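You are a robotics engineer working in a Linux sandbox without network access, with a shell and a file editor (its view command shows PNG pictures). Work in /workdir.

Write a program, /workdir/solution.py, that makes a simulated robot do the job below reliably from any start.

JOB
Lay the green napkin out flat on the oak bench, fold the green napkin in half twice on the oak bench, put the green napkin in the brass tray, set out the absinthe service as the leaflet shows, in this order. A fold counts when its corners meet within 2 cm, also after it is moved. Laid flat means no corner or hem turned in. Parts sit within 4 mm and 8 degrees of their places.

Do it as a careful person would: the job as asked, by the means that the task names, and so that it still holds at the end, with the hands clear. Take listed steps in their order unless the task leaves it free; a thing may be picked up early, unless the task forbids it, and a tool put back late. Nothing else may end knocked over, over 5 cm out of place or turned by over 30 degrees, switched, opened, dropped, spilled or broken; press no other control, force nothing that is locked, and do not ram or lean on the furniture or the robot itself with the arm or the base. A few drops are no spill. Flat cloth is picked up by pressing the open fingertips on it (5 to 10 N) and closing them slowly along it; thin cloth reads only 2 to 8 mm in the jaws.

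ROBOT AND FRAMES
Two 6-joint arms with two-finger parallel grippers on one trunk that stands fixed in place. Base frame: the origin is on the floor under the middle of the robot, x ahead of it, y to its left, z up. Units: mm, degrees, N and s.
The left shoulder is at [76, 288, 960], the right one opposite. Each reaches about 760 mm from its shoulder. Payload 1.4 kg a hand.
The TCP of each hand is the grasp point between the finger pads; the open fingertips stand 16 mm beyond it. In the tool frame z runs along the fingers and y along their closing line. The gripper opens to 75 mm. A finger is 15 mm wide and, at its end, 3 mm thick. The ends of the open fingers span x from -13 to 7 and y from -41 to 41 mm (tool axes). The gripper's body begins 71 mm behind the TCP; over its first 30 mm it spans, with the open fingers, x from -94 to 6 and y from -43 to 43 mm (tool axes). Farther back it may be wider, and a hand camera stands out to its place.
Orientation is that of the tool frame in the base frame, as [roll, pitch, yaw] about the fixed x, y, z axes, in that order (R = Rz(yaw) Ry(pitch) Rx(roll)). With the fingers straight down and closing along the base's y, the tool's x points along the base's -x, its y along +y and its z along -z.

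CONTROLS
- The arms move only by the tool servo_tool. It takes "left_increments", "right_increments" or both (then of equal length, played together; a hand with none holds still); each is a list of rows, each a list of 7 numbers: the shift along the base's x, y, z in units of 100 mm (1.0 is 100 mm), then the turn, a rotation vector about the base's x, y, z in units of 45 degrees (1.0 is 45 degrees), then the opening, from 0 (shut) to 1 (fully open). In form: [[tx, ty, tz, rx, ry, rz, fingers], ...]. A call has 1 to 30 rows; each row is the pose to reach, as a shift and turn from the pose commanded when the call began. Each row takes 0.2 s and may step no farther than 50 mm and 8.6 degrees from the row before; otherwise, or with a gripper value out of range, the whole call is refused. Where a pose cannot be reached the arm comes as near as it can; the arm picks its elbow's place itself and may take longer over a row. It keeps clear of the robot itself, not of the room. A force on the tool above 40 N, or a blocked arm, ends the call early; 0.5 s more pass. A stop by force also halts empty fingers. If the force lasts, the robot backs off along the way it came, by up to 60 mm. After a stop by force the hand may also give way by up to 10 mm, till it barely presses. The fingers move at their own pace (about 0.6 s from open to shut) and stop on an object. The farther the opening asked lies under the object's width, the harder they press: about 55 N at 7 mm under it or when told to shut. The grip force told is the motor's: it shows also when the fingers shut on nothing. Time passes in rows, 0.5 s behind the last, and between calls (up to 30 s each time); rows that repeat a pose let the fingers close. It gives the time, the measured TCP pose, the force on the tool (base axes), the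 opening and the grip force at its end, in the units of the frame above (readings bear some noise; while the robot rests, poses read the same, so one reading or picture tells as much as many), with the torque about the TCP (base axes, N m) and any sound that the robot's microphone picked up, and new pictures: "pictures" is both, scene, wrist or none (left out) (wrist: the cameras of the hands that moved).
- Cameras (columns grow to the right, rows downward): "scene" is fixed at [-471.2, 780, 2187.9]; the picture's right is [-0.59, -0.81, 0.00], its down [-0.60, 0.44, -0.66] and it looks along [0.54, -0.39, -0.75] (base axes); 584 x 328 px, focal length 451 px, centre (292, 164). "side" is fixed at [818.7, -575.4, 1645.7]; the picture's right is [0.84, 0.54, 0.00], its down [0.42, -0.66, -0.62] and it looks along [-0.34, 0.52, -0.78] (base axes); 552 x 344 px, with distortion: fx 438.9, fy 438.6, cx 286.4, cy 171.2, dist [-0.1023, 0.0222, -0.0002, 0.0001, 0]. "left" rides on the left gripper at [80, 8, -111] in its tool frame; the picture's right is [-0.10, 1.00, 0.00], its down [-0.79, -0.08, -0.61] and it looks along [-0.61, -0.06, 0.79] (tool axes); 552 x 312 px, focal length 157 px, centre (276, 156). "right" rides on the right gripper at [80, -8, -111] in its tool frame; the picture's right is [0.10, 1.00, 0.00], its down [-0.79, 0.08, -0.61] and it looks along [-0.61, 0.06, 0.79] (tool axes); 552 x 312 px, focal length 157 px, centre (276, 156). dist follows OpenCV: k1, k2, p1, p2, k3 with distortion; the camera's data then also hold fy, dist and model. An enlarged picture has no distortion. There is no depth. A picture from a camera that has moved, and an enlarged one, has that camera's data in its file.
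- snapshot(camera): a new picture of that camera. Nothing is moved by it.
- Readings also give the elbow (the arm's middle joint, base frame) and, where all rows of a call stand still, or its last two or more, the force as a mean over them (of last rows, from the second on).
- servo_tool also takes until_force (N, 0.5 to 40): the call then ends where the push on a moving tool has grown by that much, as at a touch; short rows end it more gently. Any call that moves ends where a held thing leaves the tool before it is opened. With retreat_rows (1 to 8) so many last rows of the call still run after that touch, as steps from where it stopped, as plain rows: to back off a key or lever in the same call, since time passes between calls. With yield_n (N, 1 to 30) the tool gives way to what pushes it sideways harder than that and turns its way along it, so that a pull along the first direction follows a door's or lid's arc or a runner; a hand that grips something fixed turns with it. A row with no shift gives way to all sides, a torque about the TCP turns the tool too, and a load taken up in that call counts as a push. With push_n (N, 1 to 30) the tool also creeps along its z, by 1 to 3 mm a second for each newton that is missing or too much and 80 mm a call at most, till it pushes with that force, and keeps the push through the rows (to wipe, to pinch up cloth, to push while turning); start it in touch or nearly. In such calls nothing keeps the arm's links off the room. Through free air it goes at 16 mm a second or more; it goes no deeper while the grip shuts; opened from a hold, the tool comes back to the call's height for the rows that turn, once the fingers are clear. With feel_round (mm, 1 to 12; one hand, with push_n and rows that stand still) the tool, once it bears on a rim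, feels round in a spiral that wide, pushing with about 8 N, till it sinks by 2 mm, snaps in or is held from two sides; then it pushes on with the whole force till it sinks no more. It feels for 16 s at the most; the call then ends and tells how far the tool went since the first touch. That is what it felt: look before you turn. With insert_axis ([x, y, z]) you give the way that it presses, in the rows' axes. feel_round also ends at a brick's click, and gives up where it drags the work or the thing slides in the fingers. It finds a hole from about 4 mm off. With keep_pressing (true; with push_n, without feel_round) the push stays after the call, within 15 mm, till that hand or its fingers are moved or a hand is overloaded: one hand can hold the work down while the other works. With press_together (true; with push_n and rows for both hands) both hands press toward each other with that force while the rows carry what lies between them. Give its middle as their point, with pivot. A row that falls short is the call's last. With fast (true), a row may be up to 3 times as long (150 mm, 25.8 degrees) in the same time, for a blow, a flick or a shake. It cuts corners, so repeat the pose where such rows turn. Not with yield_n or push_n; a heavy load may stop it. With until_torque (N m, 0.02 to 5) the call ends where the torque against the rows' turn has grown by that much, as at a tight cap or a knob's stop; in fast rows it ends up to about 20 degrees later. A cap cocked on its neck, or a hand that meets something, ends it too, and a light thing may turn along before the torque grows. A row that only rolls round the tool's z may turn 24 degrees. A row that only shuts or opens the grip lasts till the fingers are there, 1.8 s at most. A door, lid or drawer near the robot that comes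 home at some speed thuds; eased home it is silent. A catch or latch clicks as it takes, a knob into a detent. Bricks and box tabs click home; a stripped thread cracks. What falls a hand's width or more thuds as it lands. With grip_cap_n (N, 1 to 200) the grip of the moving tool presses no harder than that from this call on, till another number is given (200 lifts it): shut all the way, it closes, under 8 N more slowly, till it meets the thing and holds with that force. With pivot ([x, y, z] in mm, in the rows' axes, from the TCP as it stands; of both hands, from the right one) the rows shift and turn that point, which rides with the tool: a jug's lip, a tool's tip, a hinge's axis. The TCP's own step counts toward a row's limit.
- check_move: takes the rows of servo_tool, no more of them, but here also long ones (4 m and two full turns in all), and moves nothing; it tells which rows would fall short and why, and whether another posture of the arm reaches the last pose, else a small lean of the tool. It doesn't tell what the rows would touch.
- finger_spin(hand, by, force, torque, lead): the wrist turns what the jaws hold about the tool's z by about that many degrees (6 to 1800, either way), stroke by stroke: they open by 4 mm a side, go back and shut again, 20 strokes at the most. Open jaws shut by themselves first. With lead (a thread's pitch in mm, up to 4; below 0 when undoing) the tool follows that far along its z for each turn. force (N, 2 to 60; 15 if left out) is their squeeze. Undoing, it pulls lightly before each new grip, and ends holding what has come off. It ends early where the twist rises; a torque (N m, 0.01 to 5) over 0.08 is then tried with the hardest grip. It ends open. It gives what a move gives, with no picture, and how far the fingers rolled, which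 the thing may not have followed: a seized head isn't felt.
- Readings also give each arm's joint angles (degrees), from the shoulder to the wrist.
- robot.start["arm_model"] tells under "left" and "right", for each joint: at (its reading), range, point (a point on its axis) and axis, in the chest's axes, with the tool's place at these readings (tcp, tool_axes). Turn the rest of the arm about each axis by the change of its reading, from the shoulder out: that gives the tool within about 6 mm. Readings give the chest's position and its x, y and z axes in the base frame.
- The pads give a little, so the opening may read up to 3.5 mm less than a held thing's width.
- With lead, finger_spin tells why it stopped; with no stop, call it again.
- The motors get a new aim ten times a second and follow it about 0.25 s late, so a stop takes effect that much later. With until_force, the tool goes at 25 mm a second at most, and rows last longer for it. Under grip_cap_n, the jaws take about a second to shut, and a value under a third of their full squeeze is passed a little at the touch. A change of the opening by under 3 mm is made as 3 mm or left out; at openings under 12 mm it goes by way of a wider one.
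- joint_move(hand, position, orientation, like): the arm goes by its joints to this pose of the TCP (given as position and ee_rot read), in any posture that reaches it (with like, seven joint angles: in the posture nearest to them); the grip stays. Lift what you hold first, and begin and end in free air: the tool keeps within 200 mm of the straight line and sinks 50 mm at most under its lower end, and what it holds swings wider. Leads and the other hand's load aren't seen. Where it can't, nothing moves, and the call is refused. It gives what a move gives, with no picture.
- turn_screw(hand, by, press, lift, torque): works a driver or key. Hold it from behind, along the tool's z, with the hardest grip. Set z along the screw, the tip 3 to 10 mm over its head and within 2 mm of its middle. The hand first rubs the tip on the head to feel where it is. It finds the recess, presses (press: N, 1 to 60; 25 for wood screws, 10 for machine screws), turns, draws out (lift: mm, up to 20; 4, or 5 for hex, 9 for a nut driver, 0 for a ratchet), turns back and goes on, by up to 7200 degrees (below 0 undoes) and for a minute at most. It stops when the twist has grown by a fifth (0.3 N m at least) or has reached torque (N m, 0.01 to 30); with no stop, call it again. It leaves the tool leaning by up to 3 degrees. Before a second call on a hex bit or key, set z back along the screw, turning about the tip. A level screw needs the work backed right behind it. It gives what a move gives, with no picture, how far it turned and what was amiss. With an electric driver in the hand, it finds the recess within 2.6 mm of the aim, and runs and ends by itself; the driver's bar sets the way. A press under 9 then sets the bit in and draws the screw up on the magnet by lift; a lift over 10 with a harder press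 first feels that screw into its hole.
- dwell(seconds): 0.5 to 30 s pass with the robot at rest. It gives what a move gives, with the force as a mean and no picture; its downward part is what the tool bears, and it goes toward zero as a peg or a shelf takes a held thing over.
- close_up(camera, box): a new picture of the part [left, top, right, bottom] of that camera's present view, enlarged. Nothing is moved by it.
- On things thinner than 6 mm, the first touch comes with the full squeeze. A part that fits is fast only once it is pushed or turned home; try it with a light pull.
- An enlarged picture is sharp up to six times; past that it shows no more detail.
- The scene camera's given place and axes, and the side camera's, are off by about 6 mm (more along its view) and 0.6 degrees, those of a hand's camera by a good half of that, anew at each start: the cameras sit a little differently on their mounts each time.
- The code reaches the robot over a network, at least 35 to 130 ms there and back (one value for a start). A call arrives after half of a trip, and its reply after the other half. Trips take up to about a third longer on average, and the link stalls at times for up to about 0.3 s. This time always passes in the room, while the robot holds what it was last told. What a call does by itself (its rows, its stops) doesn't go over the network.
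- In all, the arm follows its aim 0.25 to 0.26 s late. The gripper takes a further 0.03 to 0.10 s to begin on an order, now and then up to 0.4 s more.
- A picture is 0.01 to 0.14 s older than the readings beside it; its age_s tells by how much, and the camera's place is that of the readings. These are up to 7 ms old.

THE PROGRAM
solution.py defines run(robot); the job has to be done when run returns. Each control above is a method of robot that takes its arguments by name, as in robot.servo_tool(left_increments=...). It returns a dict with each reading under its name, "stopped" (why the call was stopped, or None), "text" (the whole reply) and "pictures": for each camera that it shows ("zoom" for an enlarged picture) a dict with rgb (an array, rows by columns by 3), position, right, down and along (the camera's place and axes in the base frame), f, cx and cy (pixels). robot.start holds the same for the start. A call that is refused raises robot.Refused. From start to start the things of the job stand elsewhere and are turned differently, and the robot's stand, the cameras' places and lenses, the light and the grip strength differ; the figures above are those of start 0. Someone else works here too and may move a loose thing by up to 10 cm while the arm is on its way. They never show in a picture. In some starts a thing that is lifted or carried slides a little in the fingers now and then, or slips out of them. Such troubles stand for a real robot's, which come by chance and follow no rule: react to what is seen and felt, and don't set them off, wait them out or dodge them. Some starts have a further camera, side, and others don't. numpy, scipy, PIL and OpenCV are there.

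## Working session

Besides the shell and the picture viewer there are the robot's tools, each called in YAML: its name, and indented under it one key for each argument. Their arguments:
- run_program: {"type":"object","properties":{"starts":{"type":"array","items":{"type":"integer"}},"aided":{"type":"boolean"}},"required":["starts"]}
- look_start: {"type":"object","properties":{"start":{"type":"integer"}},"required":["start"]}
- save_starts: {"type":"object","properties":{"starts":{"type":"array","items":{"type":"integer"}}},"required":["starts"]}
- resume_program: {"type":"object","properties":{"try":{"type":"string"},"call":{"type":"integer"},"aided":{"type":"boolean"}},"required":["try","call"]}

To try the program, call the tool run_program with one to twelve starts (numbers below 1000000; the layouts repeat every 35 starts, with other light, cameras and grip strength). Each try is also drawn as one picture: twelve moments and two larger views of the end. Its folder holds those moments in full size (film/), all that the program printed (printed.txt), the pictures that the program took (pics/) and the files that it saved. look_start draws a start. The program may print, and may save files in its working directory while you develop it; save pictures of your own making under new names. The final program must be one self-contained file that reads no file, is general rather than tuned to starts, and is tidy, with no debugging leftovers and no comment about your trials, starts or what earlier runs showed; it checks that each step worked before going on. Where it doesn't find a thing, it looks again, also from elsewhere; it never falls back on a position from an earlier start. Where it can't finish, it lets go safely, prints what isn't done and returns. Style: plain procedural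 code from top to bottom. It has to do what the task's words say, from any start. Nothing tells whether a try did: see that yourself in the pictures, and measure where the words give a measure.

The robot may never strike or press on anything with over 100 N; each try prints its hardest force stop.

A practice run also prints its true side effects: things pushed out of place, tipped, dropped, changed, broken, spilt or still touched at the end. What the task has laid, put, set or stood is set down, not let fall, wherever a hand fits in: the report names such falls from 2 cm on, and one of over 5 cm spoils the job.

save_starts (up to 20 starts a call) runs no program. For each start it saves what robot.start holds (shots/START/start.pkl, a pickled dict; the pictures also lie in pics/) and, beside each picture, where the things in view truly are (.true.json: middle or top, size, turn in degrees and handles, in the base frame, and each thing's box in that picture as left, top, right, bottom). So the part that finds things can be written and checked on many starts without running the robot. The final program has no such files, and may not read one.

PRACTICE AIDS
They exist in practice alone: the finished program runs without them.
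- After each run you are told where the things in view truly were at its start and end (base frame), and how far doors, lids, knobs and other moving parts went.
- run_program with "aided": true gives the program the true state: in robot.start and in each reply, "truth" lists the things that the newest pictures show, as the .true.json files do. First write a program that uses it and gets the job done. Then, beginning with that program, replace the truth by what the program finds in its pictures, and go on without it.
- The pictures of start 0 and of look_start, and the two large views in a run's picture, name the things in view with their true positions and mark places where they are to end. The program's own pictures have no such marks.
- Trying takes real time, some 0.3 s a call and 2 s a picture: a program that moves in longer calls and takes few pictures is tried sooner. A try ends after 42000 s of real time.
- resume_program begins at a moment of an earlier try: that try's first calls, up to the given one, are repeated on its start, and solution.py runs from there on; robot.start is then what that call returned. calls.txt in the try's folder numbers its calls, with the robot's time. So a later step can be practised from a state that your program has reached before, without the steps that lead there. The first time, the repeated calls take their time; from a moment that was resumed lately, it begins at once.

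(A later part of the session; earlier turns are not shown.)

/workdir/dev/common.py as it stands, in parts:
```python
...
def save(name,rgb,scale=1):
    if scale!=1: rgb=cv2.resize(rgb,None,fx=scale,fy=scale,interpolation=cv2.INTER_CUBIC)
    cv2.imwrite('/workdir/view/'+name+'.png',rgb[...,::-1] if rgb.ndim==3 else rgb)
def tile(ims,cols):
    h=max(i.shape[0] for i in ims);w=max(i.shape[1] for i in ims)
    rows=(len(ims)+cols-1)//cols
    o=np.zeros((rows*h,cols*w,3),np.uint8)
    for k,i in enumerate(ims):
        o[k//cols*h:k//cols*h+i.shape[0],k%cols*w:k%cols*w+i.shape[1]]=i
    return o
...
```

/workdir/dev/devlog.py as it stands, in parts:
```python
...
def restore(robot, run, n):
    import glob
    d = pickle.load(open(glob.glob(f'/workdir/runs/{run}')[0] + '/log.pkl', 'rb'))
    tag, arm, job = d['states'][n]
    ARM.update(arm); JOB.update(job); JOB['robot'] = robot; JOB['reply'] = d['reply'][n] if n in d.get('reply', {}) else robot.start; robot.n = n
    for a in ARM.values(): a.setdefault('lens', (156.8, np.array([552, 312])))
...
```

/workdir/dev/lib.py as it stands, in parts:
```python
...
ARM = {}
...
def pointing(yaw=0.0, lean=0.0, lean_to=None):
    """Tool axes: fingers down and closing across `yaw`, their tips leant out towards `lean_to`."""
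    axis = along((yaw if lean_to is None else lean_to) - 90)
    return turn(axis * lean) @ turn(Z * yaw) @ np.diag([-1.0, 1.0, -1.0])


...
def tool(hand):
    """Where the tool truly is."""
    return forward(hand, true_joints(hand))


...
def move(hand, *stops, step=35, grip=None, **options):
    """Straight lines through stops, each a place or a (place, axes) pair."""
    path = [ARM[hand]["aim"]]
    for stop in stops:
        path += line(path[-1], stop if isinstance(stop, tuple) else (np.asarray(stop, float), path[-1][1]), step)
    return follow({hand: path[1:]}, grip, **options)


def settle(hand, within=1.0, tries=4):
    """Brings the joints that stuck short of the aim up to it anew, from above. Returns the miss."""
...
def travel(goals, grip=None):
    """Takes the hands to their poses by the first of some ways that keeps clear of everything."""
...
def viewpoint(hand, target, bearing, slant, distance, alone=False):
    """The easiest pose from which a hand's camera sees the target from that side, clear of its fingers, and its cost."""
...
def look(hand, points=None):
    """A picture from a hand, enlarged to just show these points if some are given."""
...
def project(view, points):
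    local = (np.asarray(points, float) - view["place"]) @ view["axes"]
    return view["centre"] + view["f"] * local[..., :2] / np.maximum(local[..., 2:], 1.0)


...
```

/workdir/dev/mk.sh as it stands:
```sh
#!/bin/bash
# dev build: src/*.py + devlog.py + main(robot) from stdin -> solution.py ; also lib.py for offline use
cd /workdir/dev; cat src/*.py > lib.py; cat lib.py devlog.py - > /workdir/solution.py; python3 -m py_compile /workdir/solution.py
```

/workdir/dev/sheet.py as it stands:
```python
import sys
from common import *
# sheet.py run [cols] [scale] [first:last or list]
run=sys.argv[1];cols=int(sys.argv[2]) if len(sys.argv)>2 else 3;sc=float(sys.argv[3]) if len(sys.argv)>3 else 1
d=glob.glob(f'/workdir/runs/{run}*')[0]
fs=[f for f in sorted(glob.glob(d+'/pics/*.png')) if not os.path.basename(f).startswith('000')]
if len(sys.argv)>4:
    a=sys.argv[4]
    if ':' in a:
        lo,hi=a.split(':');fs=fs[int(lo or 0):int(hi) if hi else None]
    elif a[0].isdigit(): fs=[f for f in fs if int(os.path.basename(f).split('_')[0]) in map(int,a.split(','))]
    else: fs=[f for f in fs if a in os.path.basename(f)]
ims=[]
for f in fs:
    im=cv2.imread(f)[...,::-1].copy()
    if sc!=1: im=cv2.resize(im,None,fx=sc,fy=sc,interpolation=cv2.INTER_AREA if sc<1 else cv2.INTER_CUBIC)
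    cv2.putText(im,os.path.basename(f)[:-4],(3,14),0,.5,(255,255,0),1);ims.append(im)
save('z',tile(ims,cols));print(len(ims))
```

resume_program:
  try: "054_start0"
  call: 226
  aided: true

```text
start 0: the program ran to its end; ended at 564 s after 15 calls; force stops 0; side effects: none; picture: runs/055_start0/film.png
truly, at the start (base frame, mm): green napkin middle [499.0, 104.0, 758.0], its own corners [[436.0, 115.0, 736.0], [488.0, -4.0, 736.0], [492.0, 109.0, 806.0], [510.0, 226.0, 736.0]], 18% lying open; oak bench top [587.0, 220.0, 735.0], turned -90.0 degrees; linen tray top [439.0, 413.0, 739.0], turned -93.0 degrees; walnut serving plank middle [515.0, -259.0, 766.0], turned -91.0 degrees; reservoir glass middle [247.0, -173.0, 789.0], turned 176.0 degrees; small carafe middle [411.0, -188.0, 800.0], turned -63.0 degrees; absinthe miniature middle [394.0, -285.0, 784.0], turned -148.0 degrees; dripper bowl middle [282.0, -248.0, 756.0], turned -173.0 degrees; absinthe sugar cube middle [304.0, -149.0, 752.0], turned -151.0 degrees; carafe stopper middle [294.0, -391.0, 759.0], turned 71.0 degrees; stirrer middle [369.0, -371.0, 803.0], turned -91.0 degrees; absinthe board middle [401.0, -258.0, 753.0], turned -91.0 degrees; brass tray middle [439.0, 413.0, 746.0], turned -93.0 degrees
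truly, at the end (base frame, mm): green napkin middle [413.0, 69.0, 742.0], its own corners [[530.0, 124.0, 736.0], [520.0, 131.0, 736.0], [522.0, 134.0, 736.0], [493.0, 129.0, 736.0]], 24% lying open; oak bench top [587.0, 220.0, 735.0], turned -90.0 degrees; linen tray top [399.0, 484.0, 739.0], turned -95.0 degrees; walnut serving plank middle [515.0, -259.0, 766.0], turned -91.0 degrees; reservoir glass middle [247.0, -173.0, 789.0], turned 176.0 degrees; small carafe middle [411.0, -188.0, 800.0], turned -63.0 degrees; absinthe miniature middle [394.0, -285.0, 784.0], turned -148.0 degrees; dripper bowl middle [282.0, -248.0, 756.0], turned -173.0 degrees; absinthe sugar cube middle [304.0, -149.0, 752.0], turned -151.0 degrees; carafe stopper middle [294.0, -391.0, 759.0], turned 71.0 degrees; stirrer middle [369.0, -371.0, 803.0], turned -91.0 degrees; brass tray middle [399.0, 484.0, 746.0], turned -95.0 degrees; absinthe board middle [401.0, -258.0, 753.0], turned -91.0 degrees
   carry cost 0.5
hang #228 [[523, 124, 756], [549, 130, 778], [558, 129, 777], [528, 133, 777]] 0.06 958.0
   carry cost 1.3
down #230 [[529, 124, 736], [519, 131, 736], [522, 134, 736], [493, 129, 736]] 0.22 775.0
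   sides [36. 12.  4. 29.] diag [12. 26.] h [0. 0. 0. 0.]
== mark down call 230 t=538.2 real 253
open #232 [[530, 124, 736], [520, 131, 736], [522, 134, 736], [493, 129, 736]] 0.23 774.0
   sides [37. 12.  4. 29.] diag [13. 27.] h [0. 0. 0. 0.]
free #235 [[530, 124, 736], [520, 131, 736], [522, 134, 736], [493, 129, 736]] 0.24 773.0
   sides [37. 12.  4. 29.] diag [13. 27.] h [0. 0. 0. 0.]
== mark quarter call 241 t=564.0 real 292
```

```bash
cd /workdir/dev; python3 sheet.py 055_start0 2 1.2 -2:
```

```text
2
```

View /workdir/view/z.png

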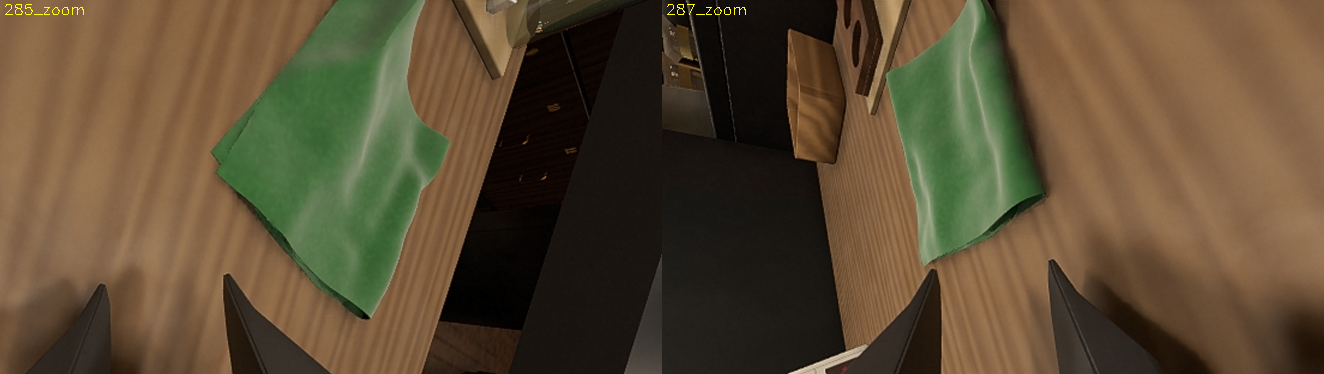

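```bash
cd /workdir/dev
./mk.sh <<'E'
def main(robot):
    restore(robot, '015_start0', 37)
    p = np.array([400, 150, 900.]); R = pointing(0, 0)
    travel({'left': (p, R)}, 30); settle('left'); p, R = tool('left')
    best = min((viewpoint('right', p - 5 * Z, -90, 75, d) for d in (260, 300)), key=lambda x: x[1]); print(best[1])
    travel({'right': best[0]})
    box = p + np.array([[x, y, z] for x in (-45, 25) for y in (-15, 15) for z in (-40, 22)]) @ R.T
    for k in range(2):
        v = look('right', box); p, R = tool('left'); im = cv2.resize(v['rgb'], None, fx=2, fy=2, interpolation=cv2.INTER_CUBIC); im = np.clip(255 * (im / 255.) ** .6, 0, 255).astype(np.uint8)
        y = -ARM['left']['opening'] / 2
        pts = [(x, y, z) for x in range(-30, 21, 10) for z in (16, 0, -20)] if k == 0 else [(5 * np.sign((v['place'] - p) @ R[:, 0]), yy, z) for yy in (y - 10, y, 0, -y, -y + 10) for z in (16, 0, -20)]
        for q in pts:
            px = tuple((project(v, p + R @ q) * 2 + .5).round().astype(int)); cv2.circle(im, px, 2, (255, 0, 0), -1)
            if q[2] == 16: cv2.putText(im, f'{q[k]:.0f}', np.add(px, (-8, 18)), 0, .45, (255, 255, 0), 1)
        cv2.imwrite(f'f{k}.png', im[..., ::-1])
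        if k == 0: move('left', (p, pointing(-90, 0)))
E
```

```text
(no output)
```

resume_program:
  try: "015_start0"
  call: 37

```text
start 0: the program ran to its end; ended at 105 s after 9 calls; force stops 0; side effects: none; picture: runs/056_start0/film.png
truly, at the start (base frame, mm): green napkin middle [499.0, 104.0, 758.0], its own corners [[436.0, 115.0, 736.0], [488.0, -4.0, 736.0], [492.0, 109.0, 806.0], [510.0, 226.0, 736.0]], 18% lying open; oak bench top [587.0, 220.0, 735.0], turned -90.0 degrees; linen tray top [439.0, 413.0, 739.0], turned -93.0 degrees; walnut serving plank middle [515.0, -259.0, 766.0], turned -91.0 degrees; reservoir glass middle [247.0, -173.0, 789.0], turned 176.0 degrees; small carafe middle [411.0, -188.0, 800.0], turned -63.0 degrees; absinthe miniature middle [394.0, -285.0, 784.0], turned -148.0 degrees; dripper bowl middle [282.0, -248.0, 756.0], turned -173.0 degrees; absinthe sugar cube middle [304.0, -149.0, 752.0], turned -151.0 degrees; carafe stopper middle [294.0, -391.0, 759.0], turned 71.0 degrees; stirrer middle [369.0, -371.0, 803.0], turned -91.0 degrees; absinthe board middle [401.0, -258.0, 753.0], turned -91.0 degrees; brass tray middle [439.0, 413.0, 746.0], turned -93.0 degrees
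truly, at the end (base frame, mm): green napkin middle [499.0, 104.0, 758.0], its own corners [[436.0, 115.0, 736.0], [488.0, -4.0, 736.0], [492.0, 109.0, 806.0], [510.0, 226.0, 736.0]], 18% lying open; oak bench top [587.0, 220.0, 735.0], turned -90.0 degrees; linen tray top [439.0, 413.0, 739.0], turned -93.0 degrees; walnut serving plank middle [515.0, -259.0, 766.0], turned -91.0 degrees; reservoir glass middle [247.0, -173.0, 789.0], turned 176.0 degrees; small carafe middle [411.0, -188.0, 800.0], turned -63.0 degrees; absinthe miniature middle [394.0, -285.0, 784.0], turned -148.0 degrees; dripper bowl middle [282.0, -248.0, 756.0], turned -173.0 degrees; absinthe sugar cube middle [304.0, -149.0, 752.0], turned -151.0 degrees; carafe stopper middle [294.0, -391.0, 759.0], turned 71.0 degrees; stirrer middle [369.0, -371.0, 803.0], turned -91.0 degrees; brass tray middle [439.0, 413.0, 746.0], turned -93.0 degrees; absinthe board middle [401.0, -258.0, 753.0], turned -91.0 degrees
2.792453108319442
```

```bash
cd /workdir/dev; python3 - <<'E'
from common import *
save('z',tile([cv2.imread(f'/workdir/runs/056_start0/f{k}.png')[:,220:880,::-1] for k in (0,1)],2))
E
```

```text
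(no output)
```

View /workdir/view/z.png

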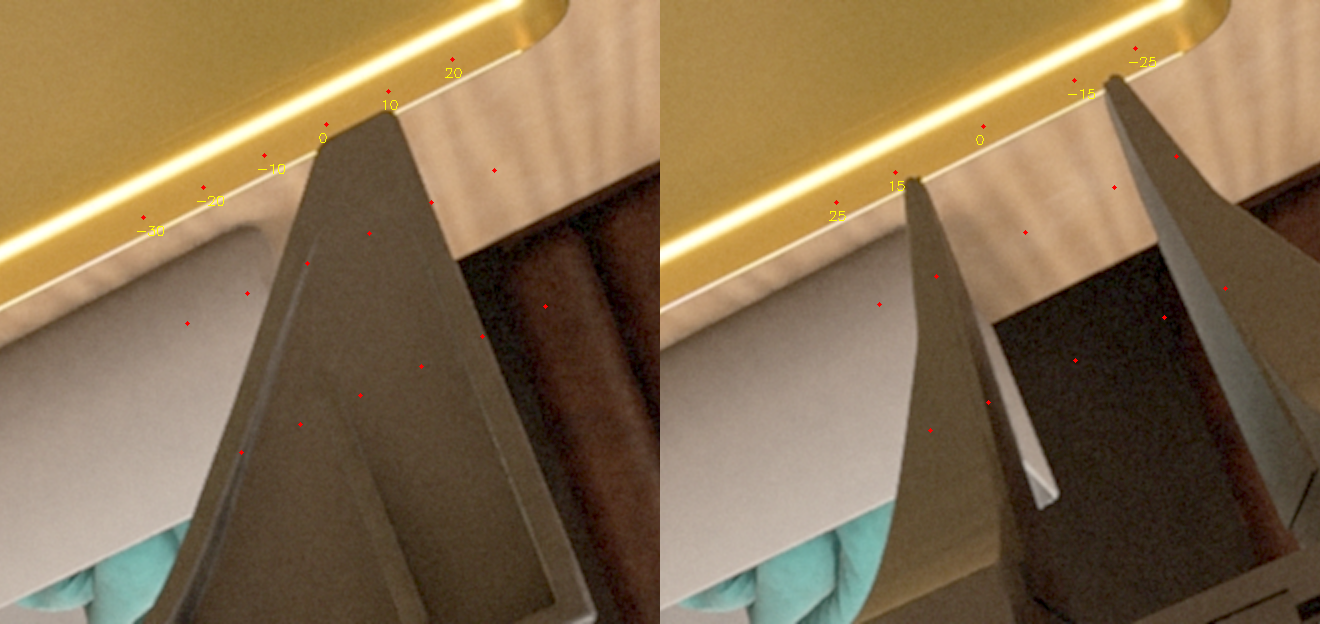

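```bash
cd /workdir; ls dev dev/src; wc -l dev/src/*
```

```text
dev:
ba.py
ba2.py
base.py
both.py
bright.py
common.py
devlog.py
free.pkl
lib.py
m_cap.py
m_tmp.py
m_unfold.py
mk.sh
ortho.py
ortho2.py
osheet.py
plog.py
sheet.py
src
t1.py
t10.py
t11.py
t12.py
t13.py
t14.py
t15.py
t16.py
t17.py
t18.py
t2.py
t3.py
t4.py
t5.py
t6.py
t7.py
t8.py
t9.py
tr0.pkl
tr1.pkl
tr2.pkl

dev/src:
00_head.py
10_arm.py
15_plan.py
20_cam.py
25_see_cloth.py
30_cloth.py
35_fold.py
   64 dev/src/00_head.py
  285 dev/src/10_arm.py
  151 dev/src/15_plan.py
  264 dev/src/20_cam.py
   87 dev/src/25_see_cloth.py
  179 dev/src/30_cloth.py
   41 dev/src/35_fold.py
 1071 total
```

```bash
cd /workdir/dev; cat src/00_head.py src/10_arm.py
```

```text
"""Spreads and folds the napkin, puts it in the tray and sets out the absinthe service.

Lengths are in mm, angles in degrees, places in the base frame.
"""
import cv2
import numpy as np
from scipy import ndimage
from scipy.optimize import least_squares
from scipy.spatial.distance import cdist
from scipy.spatial.transform import Rotation

X, Y, Z = STILL = np.eye(3)
BENCH = 735.0
ARM = {}
JOB = {}


class Unfinished(Exception):
    """A step that could not be brought to its end."""


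# ---------------------------------------------------------------- geometry

def unit(v):
    v = np.asarray(v, float)
    return v / np.maximum(np.linalg.norm(v, axis=-1, keepdims=True), 1e-12)


def length(v):
    return np.linalg.norm(v, axis=-1)


def turn(vector):
    """The rotation matrix of a rotation vector in degrees."""
    return Rotation.from_rotvec(np.radians(vector)).as_matrix()


def turn_of(matrix):
    return np.degrees(Rotation.from_matrix(matrix).as_rotvec())


def heading(v):
    return np.degrees(np.arctan2(v[1], v[0]))


def along(angle):
    angle = np.radians(angle)
    return np.stack([np.cos(angle), np.sin(angle), np.zeros_like(angle)], -1)


def wrap(angle, period=360):
    return (angle + period / 2) % period - period / 2


def at_height(point, z):
    return np.array([point[0], point[1], z], float)


def pointing(yaw=0.0, lean=0.0, lean_to=None):
    """Tool axes: fingers down and closing across `yaw`, their tips leant out towards `lean_to`."""
    axis = along((yaw if lean_to is None else lean_to) - 90)
    return turn(axis * lean) @ turn(Z * yaw) @ np.diag([-1.0, 1.0, -1.0])


# ---------------------------------------------------------------- arm model

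SIDE = {"left": 1.0, "right": -1.0}
SHOULDER = {hand: np.array([60.0, 300.0 * side, 960.0]) for hand, side in SIDE.items()}
UPPER_ARM, FOREARM, FOREARM_BEND, WRIST = 264.0, 252.2, 13.76, 74.0
HAND = np.array([44.0, 0.0, 166.3])
RANGE = np.array([[-148, 173], [-88, 118], [22, 175], [-88, 88], [2, 178], [-118, 118]], float)
SAG = np.array([0, 0.02, 0.04, 0.17, 0.3, 0])
BACKLASH = np.array([0.14, 0.1, 0.0, 0.12, 0.04, 0.08])
DRAG = np.array([1.0, 0.3, 0.3, 0.06, 0.08, 0.1])
STIFFNESS = np.radians([80, 80, 80, 10, 10, 10])
FULL_OPENING = 75.0


def other_hand(hand):
    return "left" if hand == "right" else "right"


def link_angles(q):
    return np.radians([q[..., 1], q[..., 1] + q[..., 2] - FOREARM_BEND, q[..., 1] + q[..., 2] + q[..., 3]])


def forward(hand, q):
    """Place and axes of the tool for one set of joint angles, or for many."""
    side, q = SIDE[hand], np.asarray(q, float)
    yaw = np.radians(-side * q[..., 0])
    upper, fore, wrist = link_angles(q)
    out = 20 + UPPER_ARM * np.sin(upper) + FOREARM * np.sin(fore) + WRIST * np.sin(wrist)
    up = UPPER_ARM * np.cos(upper) + FOREARM * np.cos(fore) + WRIST * np.cos(wrist)
    axes = Rotation.from_euler("ZYX", np.stack([yaw, wrist, np.radians(side * (90 - q[..., 4]))], -1)).as_matrix()
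    axes = axes @ turn(-side * q[..., 5:] * Z)
    return SHOULDER[hand] + np.stack([out * np.cos(yaw), out * np.sin(yaw), up], -1) + axes @ HAND, axes


def joints(hand, place, axes):
    """The joint angles for a tool pose; out of reach, the elbow comes out overstretched."""
    side = SIDE[hand]
    wrist = place - axes @ HAND - SHOULDER[hand]
    yaw = heading(wrist)
    x, _, z = (turn(Z * -yaw) @ axes).T
    pitch = np.arctan2(z[0], z[2]) % (2 * np.pi)
    out, up = length(wrist[:2]) - 20 - WRIST * np.sin(pitch), wrist[2] - WRIST * np.cos(pitch)
    stretch = (out ** 2 + up ** 2 - UPPER_ARM ** 2 - FOREARM ** 2) / (2 * UPPER_ARM * FOREARM)
    bend = np.arccos(np.clip(stretch, -1, 1))
    shoulder = np.degrees(np.arctan2(out, up) - np.arctan2(FOREARM * np.sin(bend), UPPER_ARM + FOREARM * np.cos(bend)))
    elbow = np.degrees(bend - max(0, stretch - 1)) + FOREARM_BEND
    normal = np.array([np.cos(pitch), 0, -np.sin(pitch)])
    return np.array([-side * yaw, shoulder, elbow, np.degrees(pitch) - shoulder - elbow,
                     90 + side * np.degrees(np.arcsin(np.clip(z[1], -1, 1))),
                     side * np.degrees(np.arctan2(x @ np.cross(normal, z), x @ normal))])


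def leeway(hand, place, axes):
    """How many degrees the tightest joint has left at this pose; below 0 it is out of reach."""
    q = joints(hand, place, axes) - ARM[hand]["offset"]
    return min((q - RANGE[:, 0]).min(), (RANGE[:, 1] - q).min())


def weight_on_joints(hand, q):
    """The torques (N m) that the arm's own weight puts on its joints."""
    upper, fore, wrist = np.sin(link_angles(q))
    tilt = np.radians(q[4] - 90)
    on_wrist = wrist * (1.05 + 0.62 * np.cos(tilt)) + 0.07 * np.cos(link_angles(q)[2]) * np.cos(np.radians(q[5]))
    on_elbow = on_wrist + 5.44 * fore
    return np.array([0, on_elbow + 8.93 * upper, on_elbow, on_wrist, -0.62 * np.sin(tilt) * -np.cos(link_angles(q)[2]), 0])


def push_on_joints(hand, q):
    """The torques (N m) that the motors need for the force that the tool is to exert."""
    return ARM[hand]["push"] @ slopes(hand, q)[:3] * np.degrees(0.001)


def slack(hand, q, way):
    """How far the links stand from their motors by sag and backlash, after moving that way."""
    weight = weight_on_joints(hand, q) - push_on_joints(hand, q)
    return SAG * weight + BACKLASH * np.tanh((weight - DRAG * way) / (0.6 * DRAG))


def friction(hand, q):
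    """How far each motor's order has to lead it, to move it backward and to move it forward."""
    usual = np.array([0.42, 0.35 + 0.11 * abs(weight_on_joints(hand, q)[1]), 0.95, 0.8, 0.8, 0.75])
    return ARM[hand]["friction"] * [-usual, usual]


# ---------------------------------------------------------------- moving

def read_pose(hand, reply):
    return np.array(reply[hand + "_position"]), Rotation.from_euler("xyz", reply[hand + "_ee_rot"], degrees=True).as_matrix()


def slopes(hand, q):
    """The tool's shift and turn for a degree of each joint."""
    (place, axes), (places, all_axes) = forward(hand, q), forward(hand, q + 0.01 * np.eye(6))
    return np.c_[places - place, turn_of(all_axes @ axes.T)].T / 0.01


def read_joints(hand, reply):
    """The motors' angles, from their own readings and the reading of the tool's pose together."""
    q = np.delete(reply[hand + "_joint angles"], 2)
    (place, axes), (read_place, read_axes) = forward(hand, q), read_pose(hand, reply)
    noise = np.array([0.12] * 3 + [0.04] * 3)
    table = slopes(hand, q) / noise[:, None]
    return q + np.linalg.solve(table.T @ table + np.eye(6) / 0.035 ** 2, table.T @ (np.r_[read_place - place, turn_of(read_axes @ axes.T)] / noise))


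def take_readings(reply):
    JOB["reply"] = reply
    for hand, arm in ARM.items():
        q = read_joints(hand, reply)
        step = q - arm["motors"]
        arm["way"] = np.clip(arm["way"] + np.where(abs(step) > 0.06, step, 0) / 0.16, -1, 1)
        arm["motors"], arm["opening"] = q, reply[hand + "_opening"]
    return reply


def wake(robot):
    """Sets up what is known of the arms before they have moved."""
    JOB.clear()
    JOB["robot"] = robot
    for hand in SIDE:
        model, camera = robot.start["arm_model"][hand], robot.start["pictures"][hand]
        axes = turn(turn_of(np.array(model["tool_axes"]).T))
        place = np.array(model["tcp"]) + robot.start["chest position"]
        q = read_joints(hand, robot.start)
        ARM[hand] = dict(motors=q, order=q, way=np.zeros(6), offset=np.zeros(6), aim=(place, axes), push=np.zeros(3), friction=np.ones((2, 6)),
                         grip=robot.start[hand + "_opening"], mount_error=np.zeros(6), lens=(camera["f"], np.array(camera["rgb"].shape[1::-1])),
                         mount=(axes.T @ (camera["position"] - place), axes.T @ camera_axes(camera)))
    take_readings(robot.start)


def true_joints(hand):
    arm = ARM[hand]
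    return arm["motors"] + arm["offset"] + slack(hand, arm["motors"], arm["way"])


def tool(hand):
    """Where the tool truly is."""
    return forward(hand, true_joints(hand))


def send(orders, grips, rest=3, **options):
    """Plays joint orders with their openings, for one hand or both, and rests so many rows. Returns the last reply."""
    robot, count = JOB["robot"], max(len(order) for order in orders.values()) + rest
    orders = {hand: np.array([ARM[hand]["order"], *order] + [order[-1]] * (count - len(order))) for hand, order in orders.items()}
    grips = {hand: np.array([ARM[hand]["grip"], *grip] + [grip[-1]] * (count - len(grip))) for hand, grip in grips.items()}
    parts = np.ones(count)
    limit = 2.9 if options.get("fast") else 0.96
    for hand, order in orders.items():
        places, axes = forward(hand, order)
        parts = np.max([parts, length(np.diff(places, axis=0)) / 50 / limit,
                        length(turn_of(axes[1:] @ axes[:-1].transpose(0, 2, 1))) / 8.6 / limit], axis=0)
    times = np.concatenate([k + np.arange(1, n + 1) / n for k, n in enumerate(np.ceil(parts).astype(int))])
    for first in range(0, len(times), 30):
        rows = {}
        for hand, arm in ((hand, ARM[hand]) for hand in orders):
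            table = np.c_[orders[hand], grips[hand]]
            table = np.stack([np.interp(times[first:first + 30], np.arange(count + 1), column) for column in table.T], 1)
            (place, axes), (places, all_axes) = forward(hand, arm["order"]), forward(hand, table[:, :6])
            rows[hand + "_increments"] = np.c_[(places - place) / 100, turn_of(all_axes @ axes.T) / 45,
                                               np.clip(table[:, 6] / FULL_OPENING, 0, 1)].tolist()
            arm["order"], arm["grip"] = table[-1, :6], table[-1, 6]
        reply = take_readings(robot.servo_tool(**rows, **options))
        if reply["stopped"] or "out of reach" in reply["text"]:
            for hand in orders:
                ARM[hand].update(order=ARM[hand]["motors"], aim=tool(hand), push=np.zeros(3))
            reply["stopped"] = reply["stopped"] or "out of reach"
            break
    return reply


def lead_of(hand):
    """By how much each motor's order lies ahead of it against the friction."""
    arm = ARM[hand]
    return arm["order"] - arm["motors"] - push_on_joints(hand, arm["motors"]) / STIFFNESS


def orders_for(hand, path, push=None):
    """The motor orders that take the links along a path of true joint angles, leading the friction.

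    The force that the tool exerts changes evenly to `push` on the way.
    """
    arm = ARM[hand]
    last, lead, way = true_joints(hand), lead_of(hand), arm["way"]
    orders = []
    for q, arm["push"] in zip(path, np.linspace(arm["push"], arm["push"] if push is None else push, len(path) + 1)[1:]):
        moves = abs(q - last) > 0.07
        way = np.where(moves, np.sign(q - last), way)
        lead = np.clip(np.where(moves, 9 * way, lead), *friction(hand, q))
        last = np.where(moves, q, last)
        order = q - arm["offset"] - slack(hand, q, way) + lead + push_on_joints(hand, q) / STIFFNESS
        orders.append(np.clip(order, RANGE[:, 0] - [0, 0, 4, 0, 0, 0], RANGE[:, 1] - 1))
    return orders


def line(start, end, step, count=None):
    """Poses along a straight line, the start left out."""
    spin = turn_of(end[1] @ start[1].T)
    count = count or max(1, int(np.ceil(max(length(end[0] - start[0]) / step, length(spin) / min(7.0, step / 3)))))
    return [(start[0] + (end[0] - start[0]) * k, turn(spin * k) @ start[1]) for k in np.arange(1, count + 1) / count]


def drive(paths, grip=None, push=None, free=True, **options):
    """Takes each hand through its true joint angles, one set a row, easing into the last.

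    A move that ends in free air tells how much friction the joints have.
    """
    starts = {hand: true_joints(hand) for hand in paths}
    paths = {hand: np.array([starts[hand], *path]) for hand, path in paths.items()}
    paths = {hand: [*path[1:-1], *(path[-1] - np.outer([0.45, 0.15, 0], path[-1] - path[-2]))] for hand, path in paths.items()}
    reply = send({hand: orders_for(hand, path, push) for hand, path in paths.items()},
                 {hand: [ARM[hand]["grip"] if grip is None else grip] * len(path) for hand, path in paths.items()}, **options)
    for hand, path in paths.items():
        travel = path[-1] - [starts[hand], *path][-5:][0]
        if free and not reply["stopped"]:
            share = np.where([travel < -0.7, travel > 0.7], np.clip(lead_of(hand) / friction(hand, path[-1]), 0.6, 1.5), 1)
            ARM[hand]["friction"] = np.clip(ARM[hand]["friction"] * share ** 0.4, 0.45, 1.9)
    return reply


def follow(paths, grip=None, **options):
    """Takes each hand through its list of true tool poses, one a row."""
    for hand, path in paths.items():
        ARM[hand]["aim"] = path[-1]
    return drive({hand: [joints(hand, *pose) for pose in path] for hand, path in paths.items()}, grip, **options)


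def move(hand, *stops, step=35, grip=None, **options):
    """Straight lines through stops, each a place or a (place, axes) pair."""
    path = [ARM[hand]["aim"]]
    for stop in stops:
        path += line(path[-1], stop if isinstance(stop, tuple) else (np.asarray(stop, float), path[-1][1]), step)
    return follow({hand: path[1:]}, grip, **options)


def settle(hand, within=1.0, tries=4):
    """Brings the joints that stuck short of the aim up to it anew, from above. Returns the miss."""
    goal = joints(hand, *ARM[hand]["aim"])
    for _ in range(tries):
        q = true_joints(hand)
        effect = slopes(hand, q) * (goal - q) * np.array([1, 1, 1, 1.2, 1.2, 1.2])[:, None]
        if length(effect.sum(1)) < within:
            break
        stuck = length(effect.T) > min(0.45 * within, 0.9 * length(effect.T).max())
        end = np.where(stuck, goal, q)
        back = end - stuck * np.where([0, 1, 1, 1, 0, 0], [0, 1, 1, -1, 0, 0], np.sign(goal - q))
        drive({hand: [back, back, back, (back + end) / 2, end]})
    return length(tool(hand)[0] - ARM[hand]["aim"][0])


def set_fingers(hands, opening, rows=1, **options):
    """Opens or shuts the fingers over so many rows while the arms keep their orders."""
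    hands = [hands] if isinstance(hands, str) else hands
    return send({hand: [ARM[hand]["order"]] * rows for hand in hands},
                {hand: list(np.linspace(ARM[hand]["grip"], opening, rows + 1)[1:]) for hand in hands}, **options)


# Balls, each a middle in the tool's axes and a radius, that cover the hand but for its fingertips.
HAND_BALLS = np.array([[-44, 0, -235, 84], [-44, 0, -166, 62], [-44, 0, -112, 42], [30, 0, -135, 22], [85, 0, -118, 30]]
                      + [[x, y, z, radius] for y in (-30, 30) for x, z, radius in ((-78, -87, 22), (-44, -87, 24), (-10, -87, 22), (-55, -55, 18),
                                                                                  (-20, -50, 24), (-12, -20, 18))], float)


def balls(hand, place, axes):
    """Balls that cover the hand and the forearm."""
    q = joints(hand, place, axes)
    upper, fore, _ = link_angles(q)
    out = along(-SIDE[hand] * q[0])
    elbow = SHOULDER[hand] + (20 + UPPER_ARM * np.sin(upper)) * out + UPPER_ARM * np.cos(upper) * Z
    forearm = elbow + np.outer(np.linspace(0, FOREARM, 5), np.sin(fore) * out + np.cos(fore) * Z)
    return np.r_[np.c_[place + HAND_BALLS[:, :3] @ axes.T, HAND_BALLS[:, 3]], np.c_[forearm, np.full(5, 60)]]


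def clearance(poses, posts=None):
    """The least room that the arms have, from each other, the trunk, the bench and these posts (x, y, radius, top)."""
    parts = [balls(hand, *pose) for hand, pose in poses.items()]
    every = np.concatenate(parts)
    posts = JOB.get("posts", []) if posts is None else posts
    room = min((length(np.maximum(every[:, [0, 2]] - (135, 823), 0)) - 75).min(), (every[:, 2] - every[:, 3]).min() - BENCH)
    if len(posts):
        posts = np.array(posts)
        gaps = np.maximum([cdist(every[:, :2], posts[:, :2]) - posts[:, 2], every[:, 2:3] - posts[:, 3]], 0)
        room = min(room, (np.hypot(*gaps) - every[:, 3:]).min())
    if len(parts) == 2:
        room = min(room, (cdist(parts[0][:, :3], parts[1][:, :3]) - parts[0][:, 3:] - parts[1][:, 3]).min())
    return room
```

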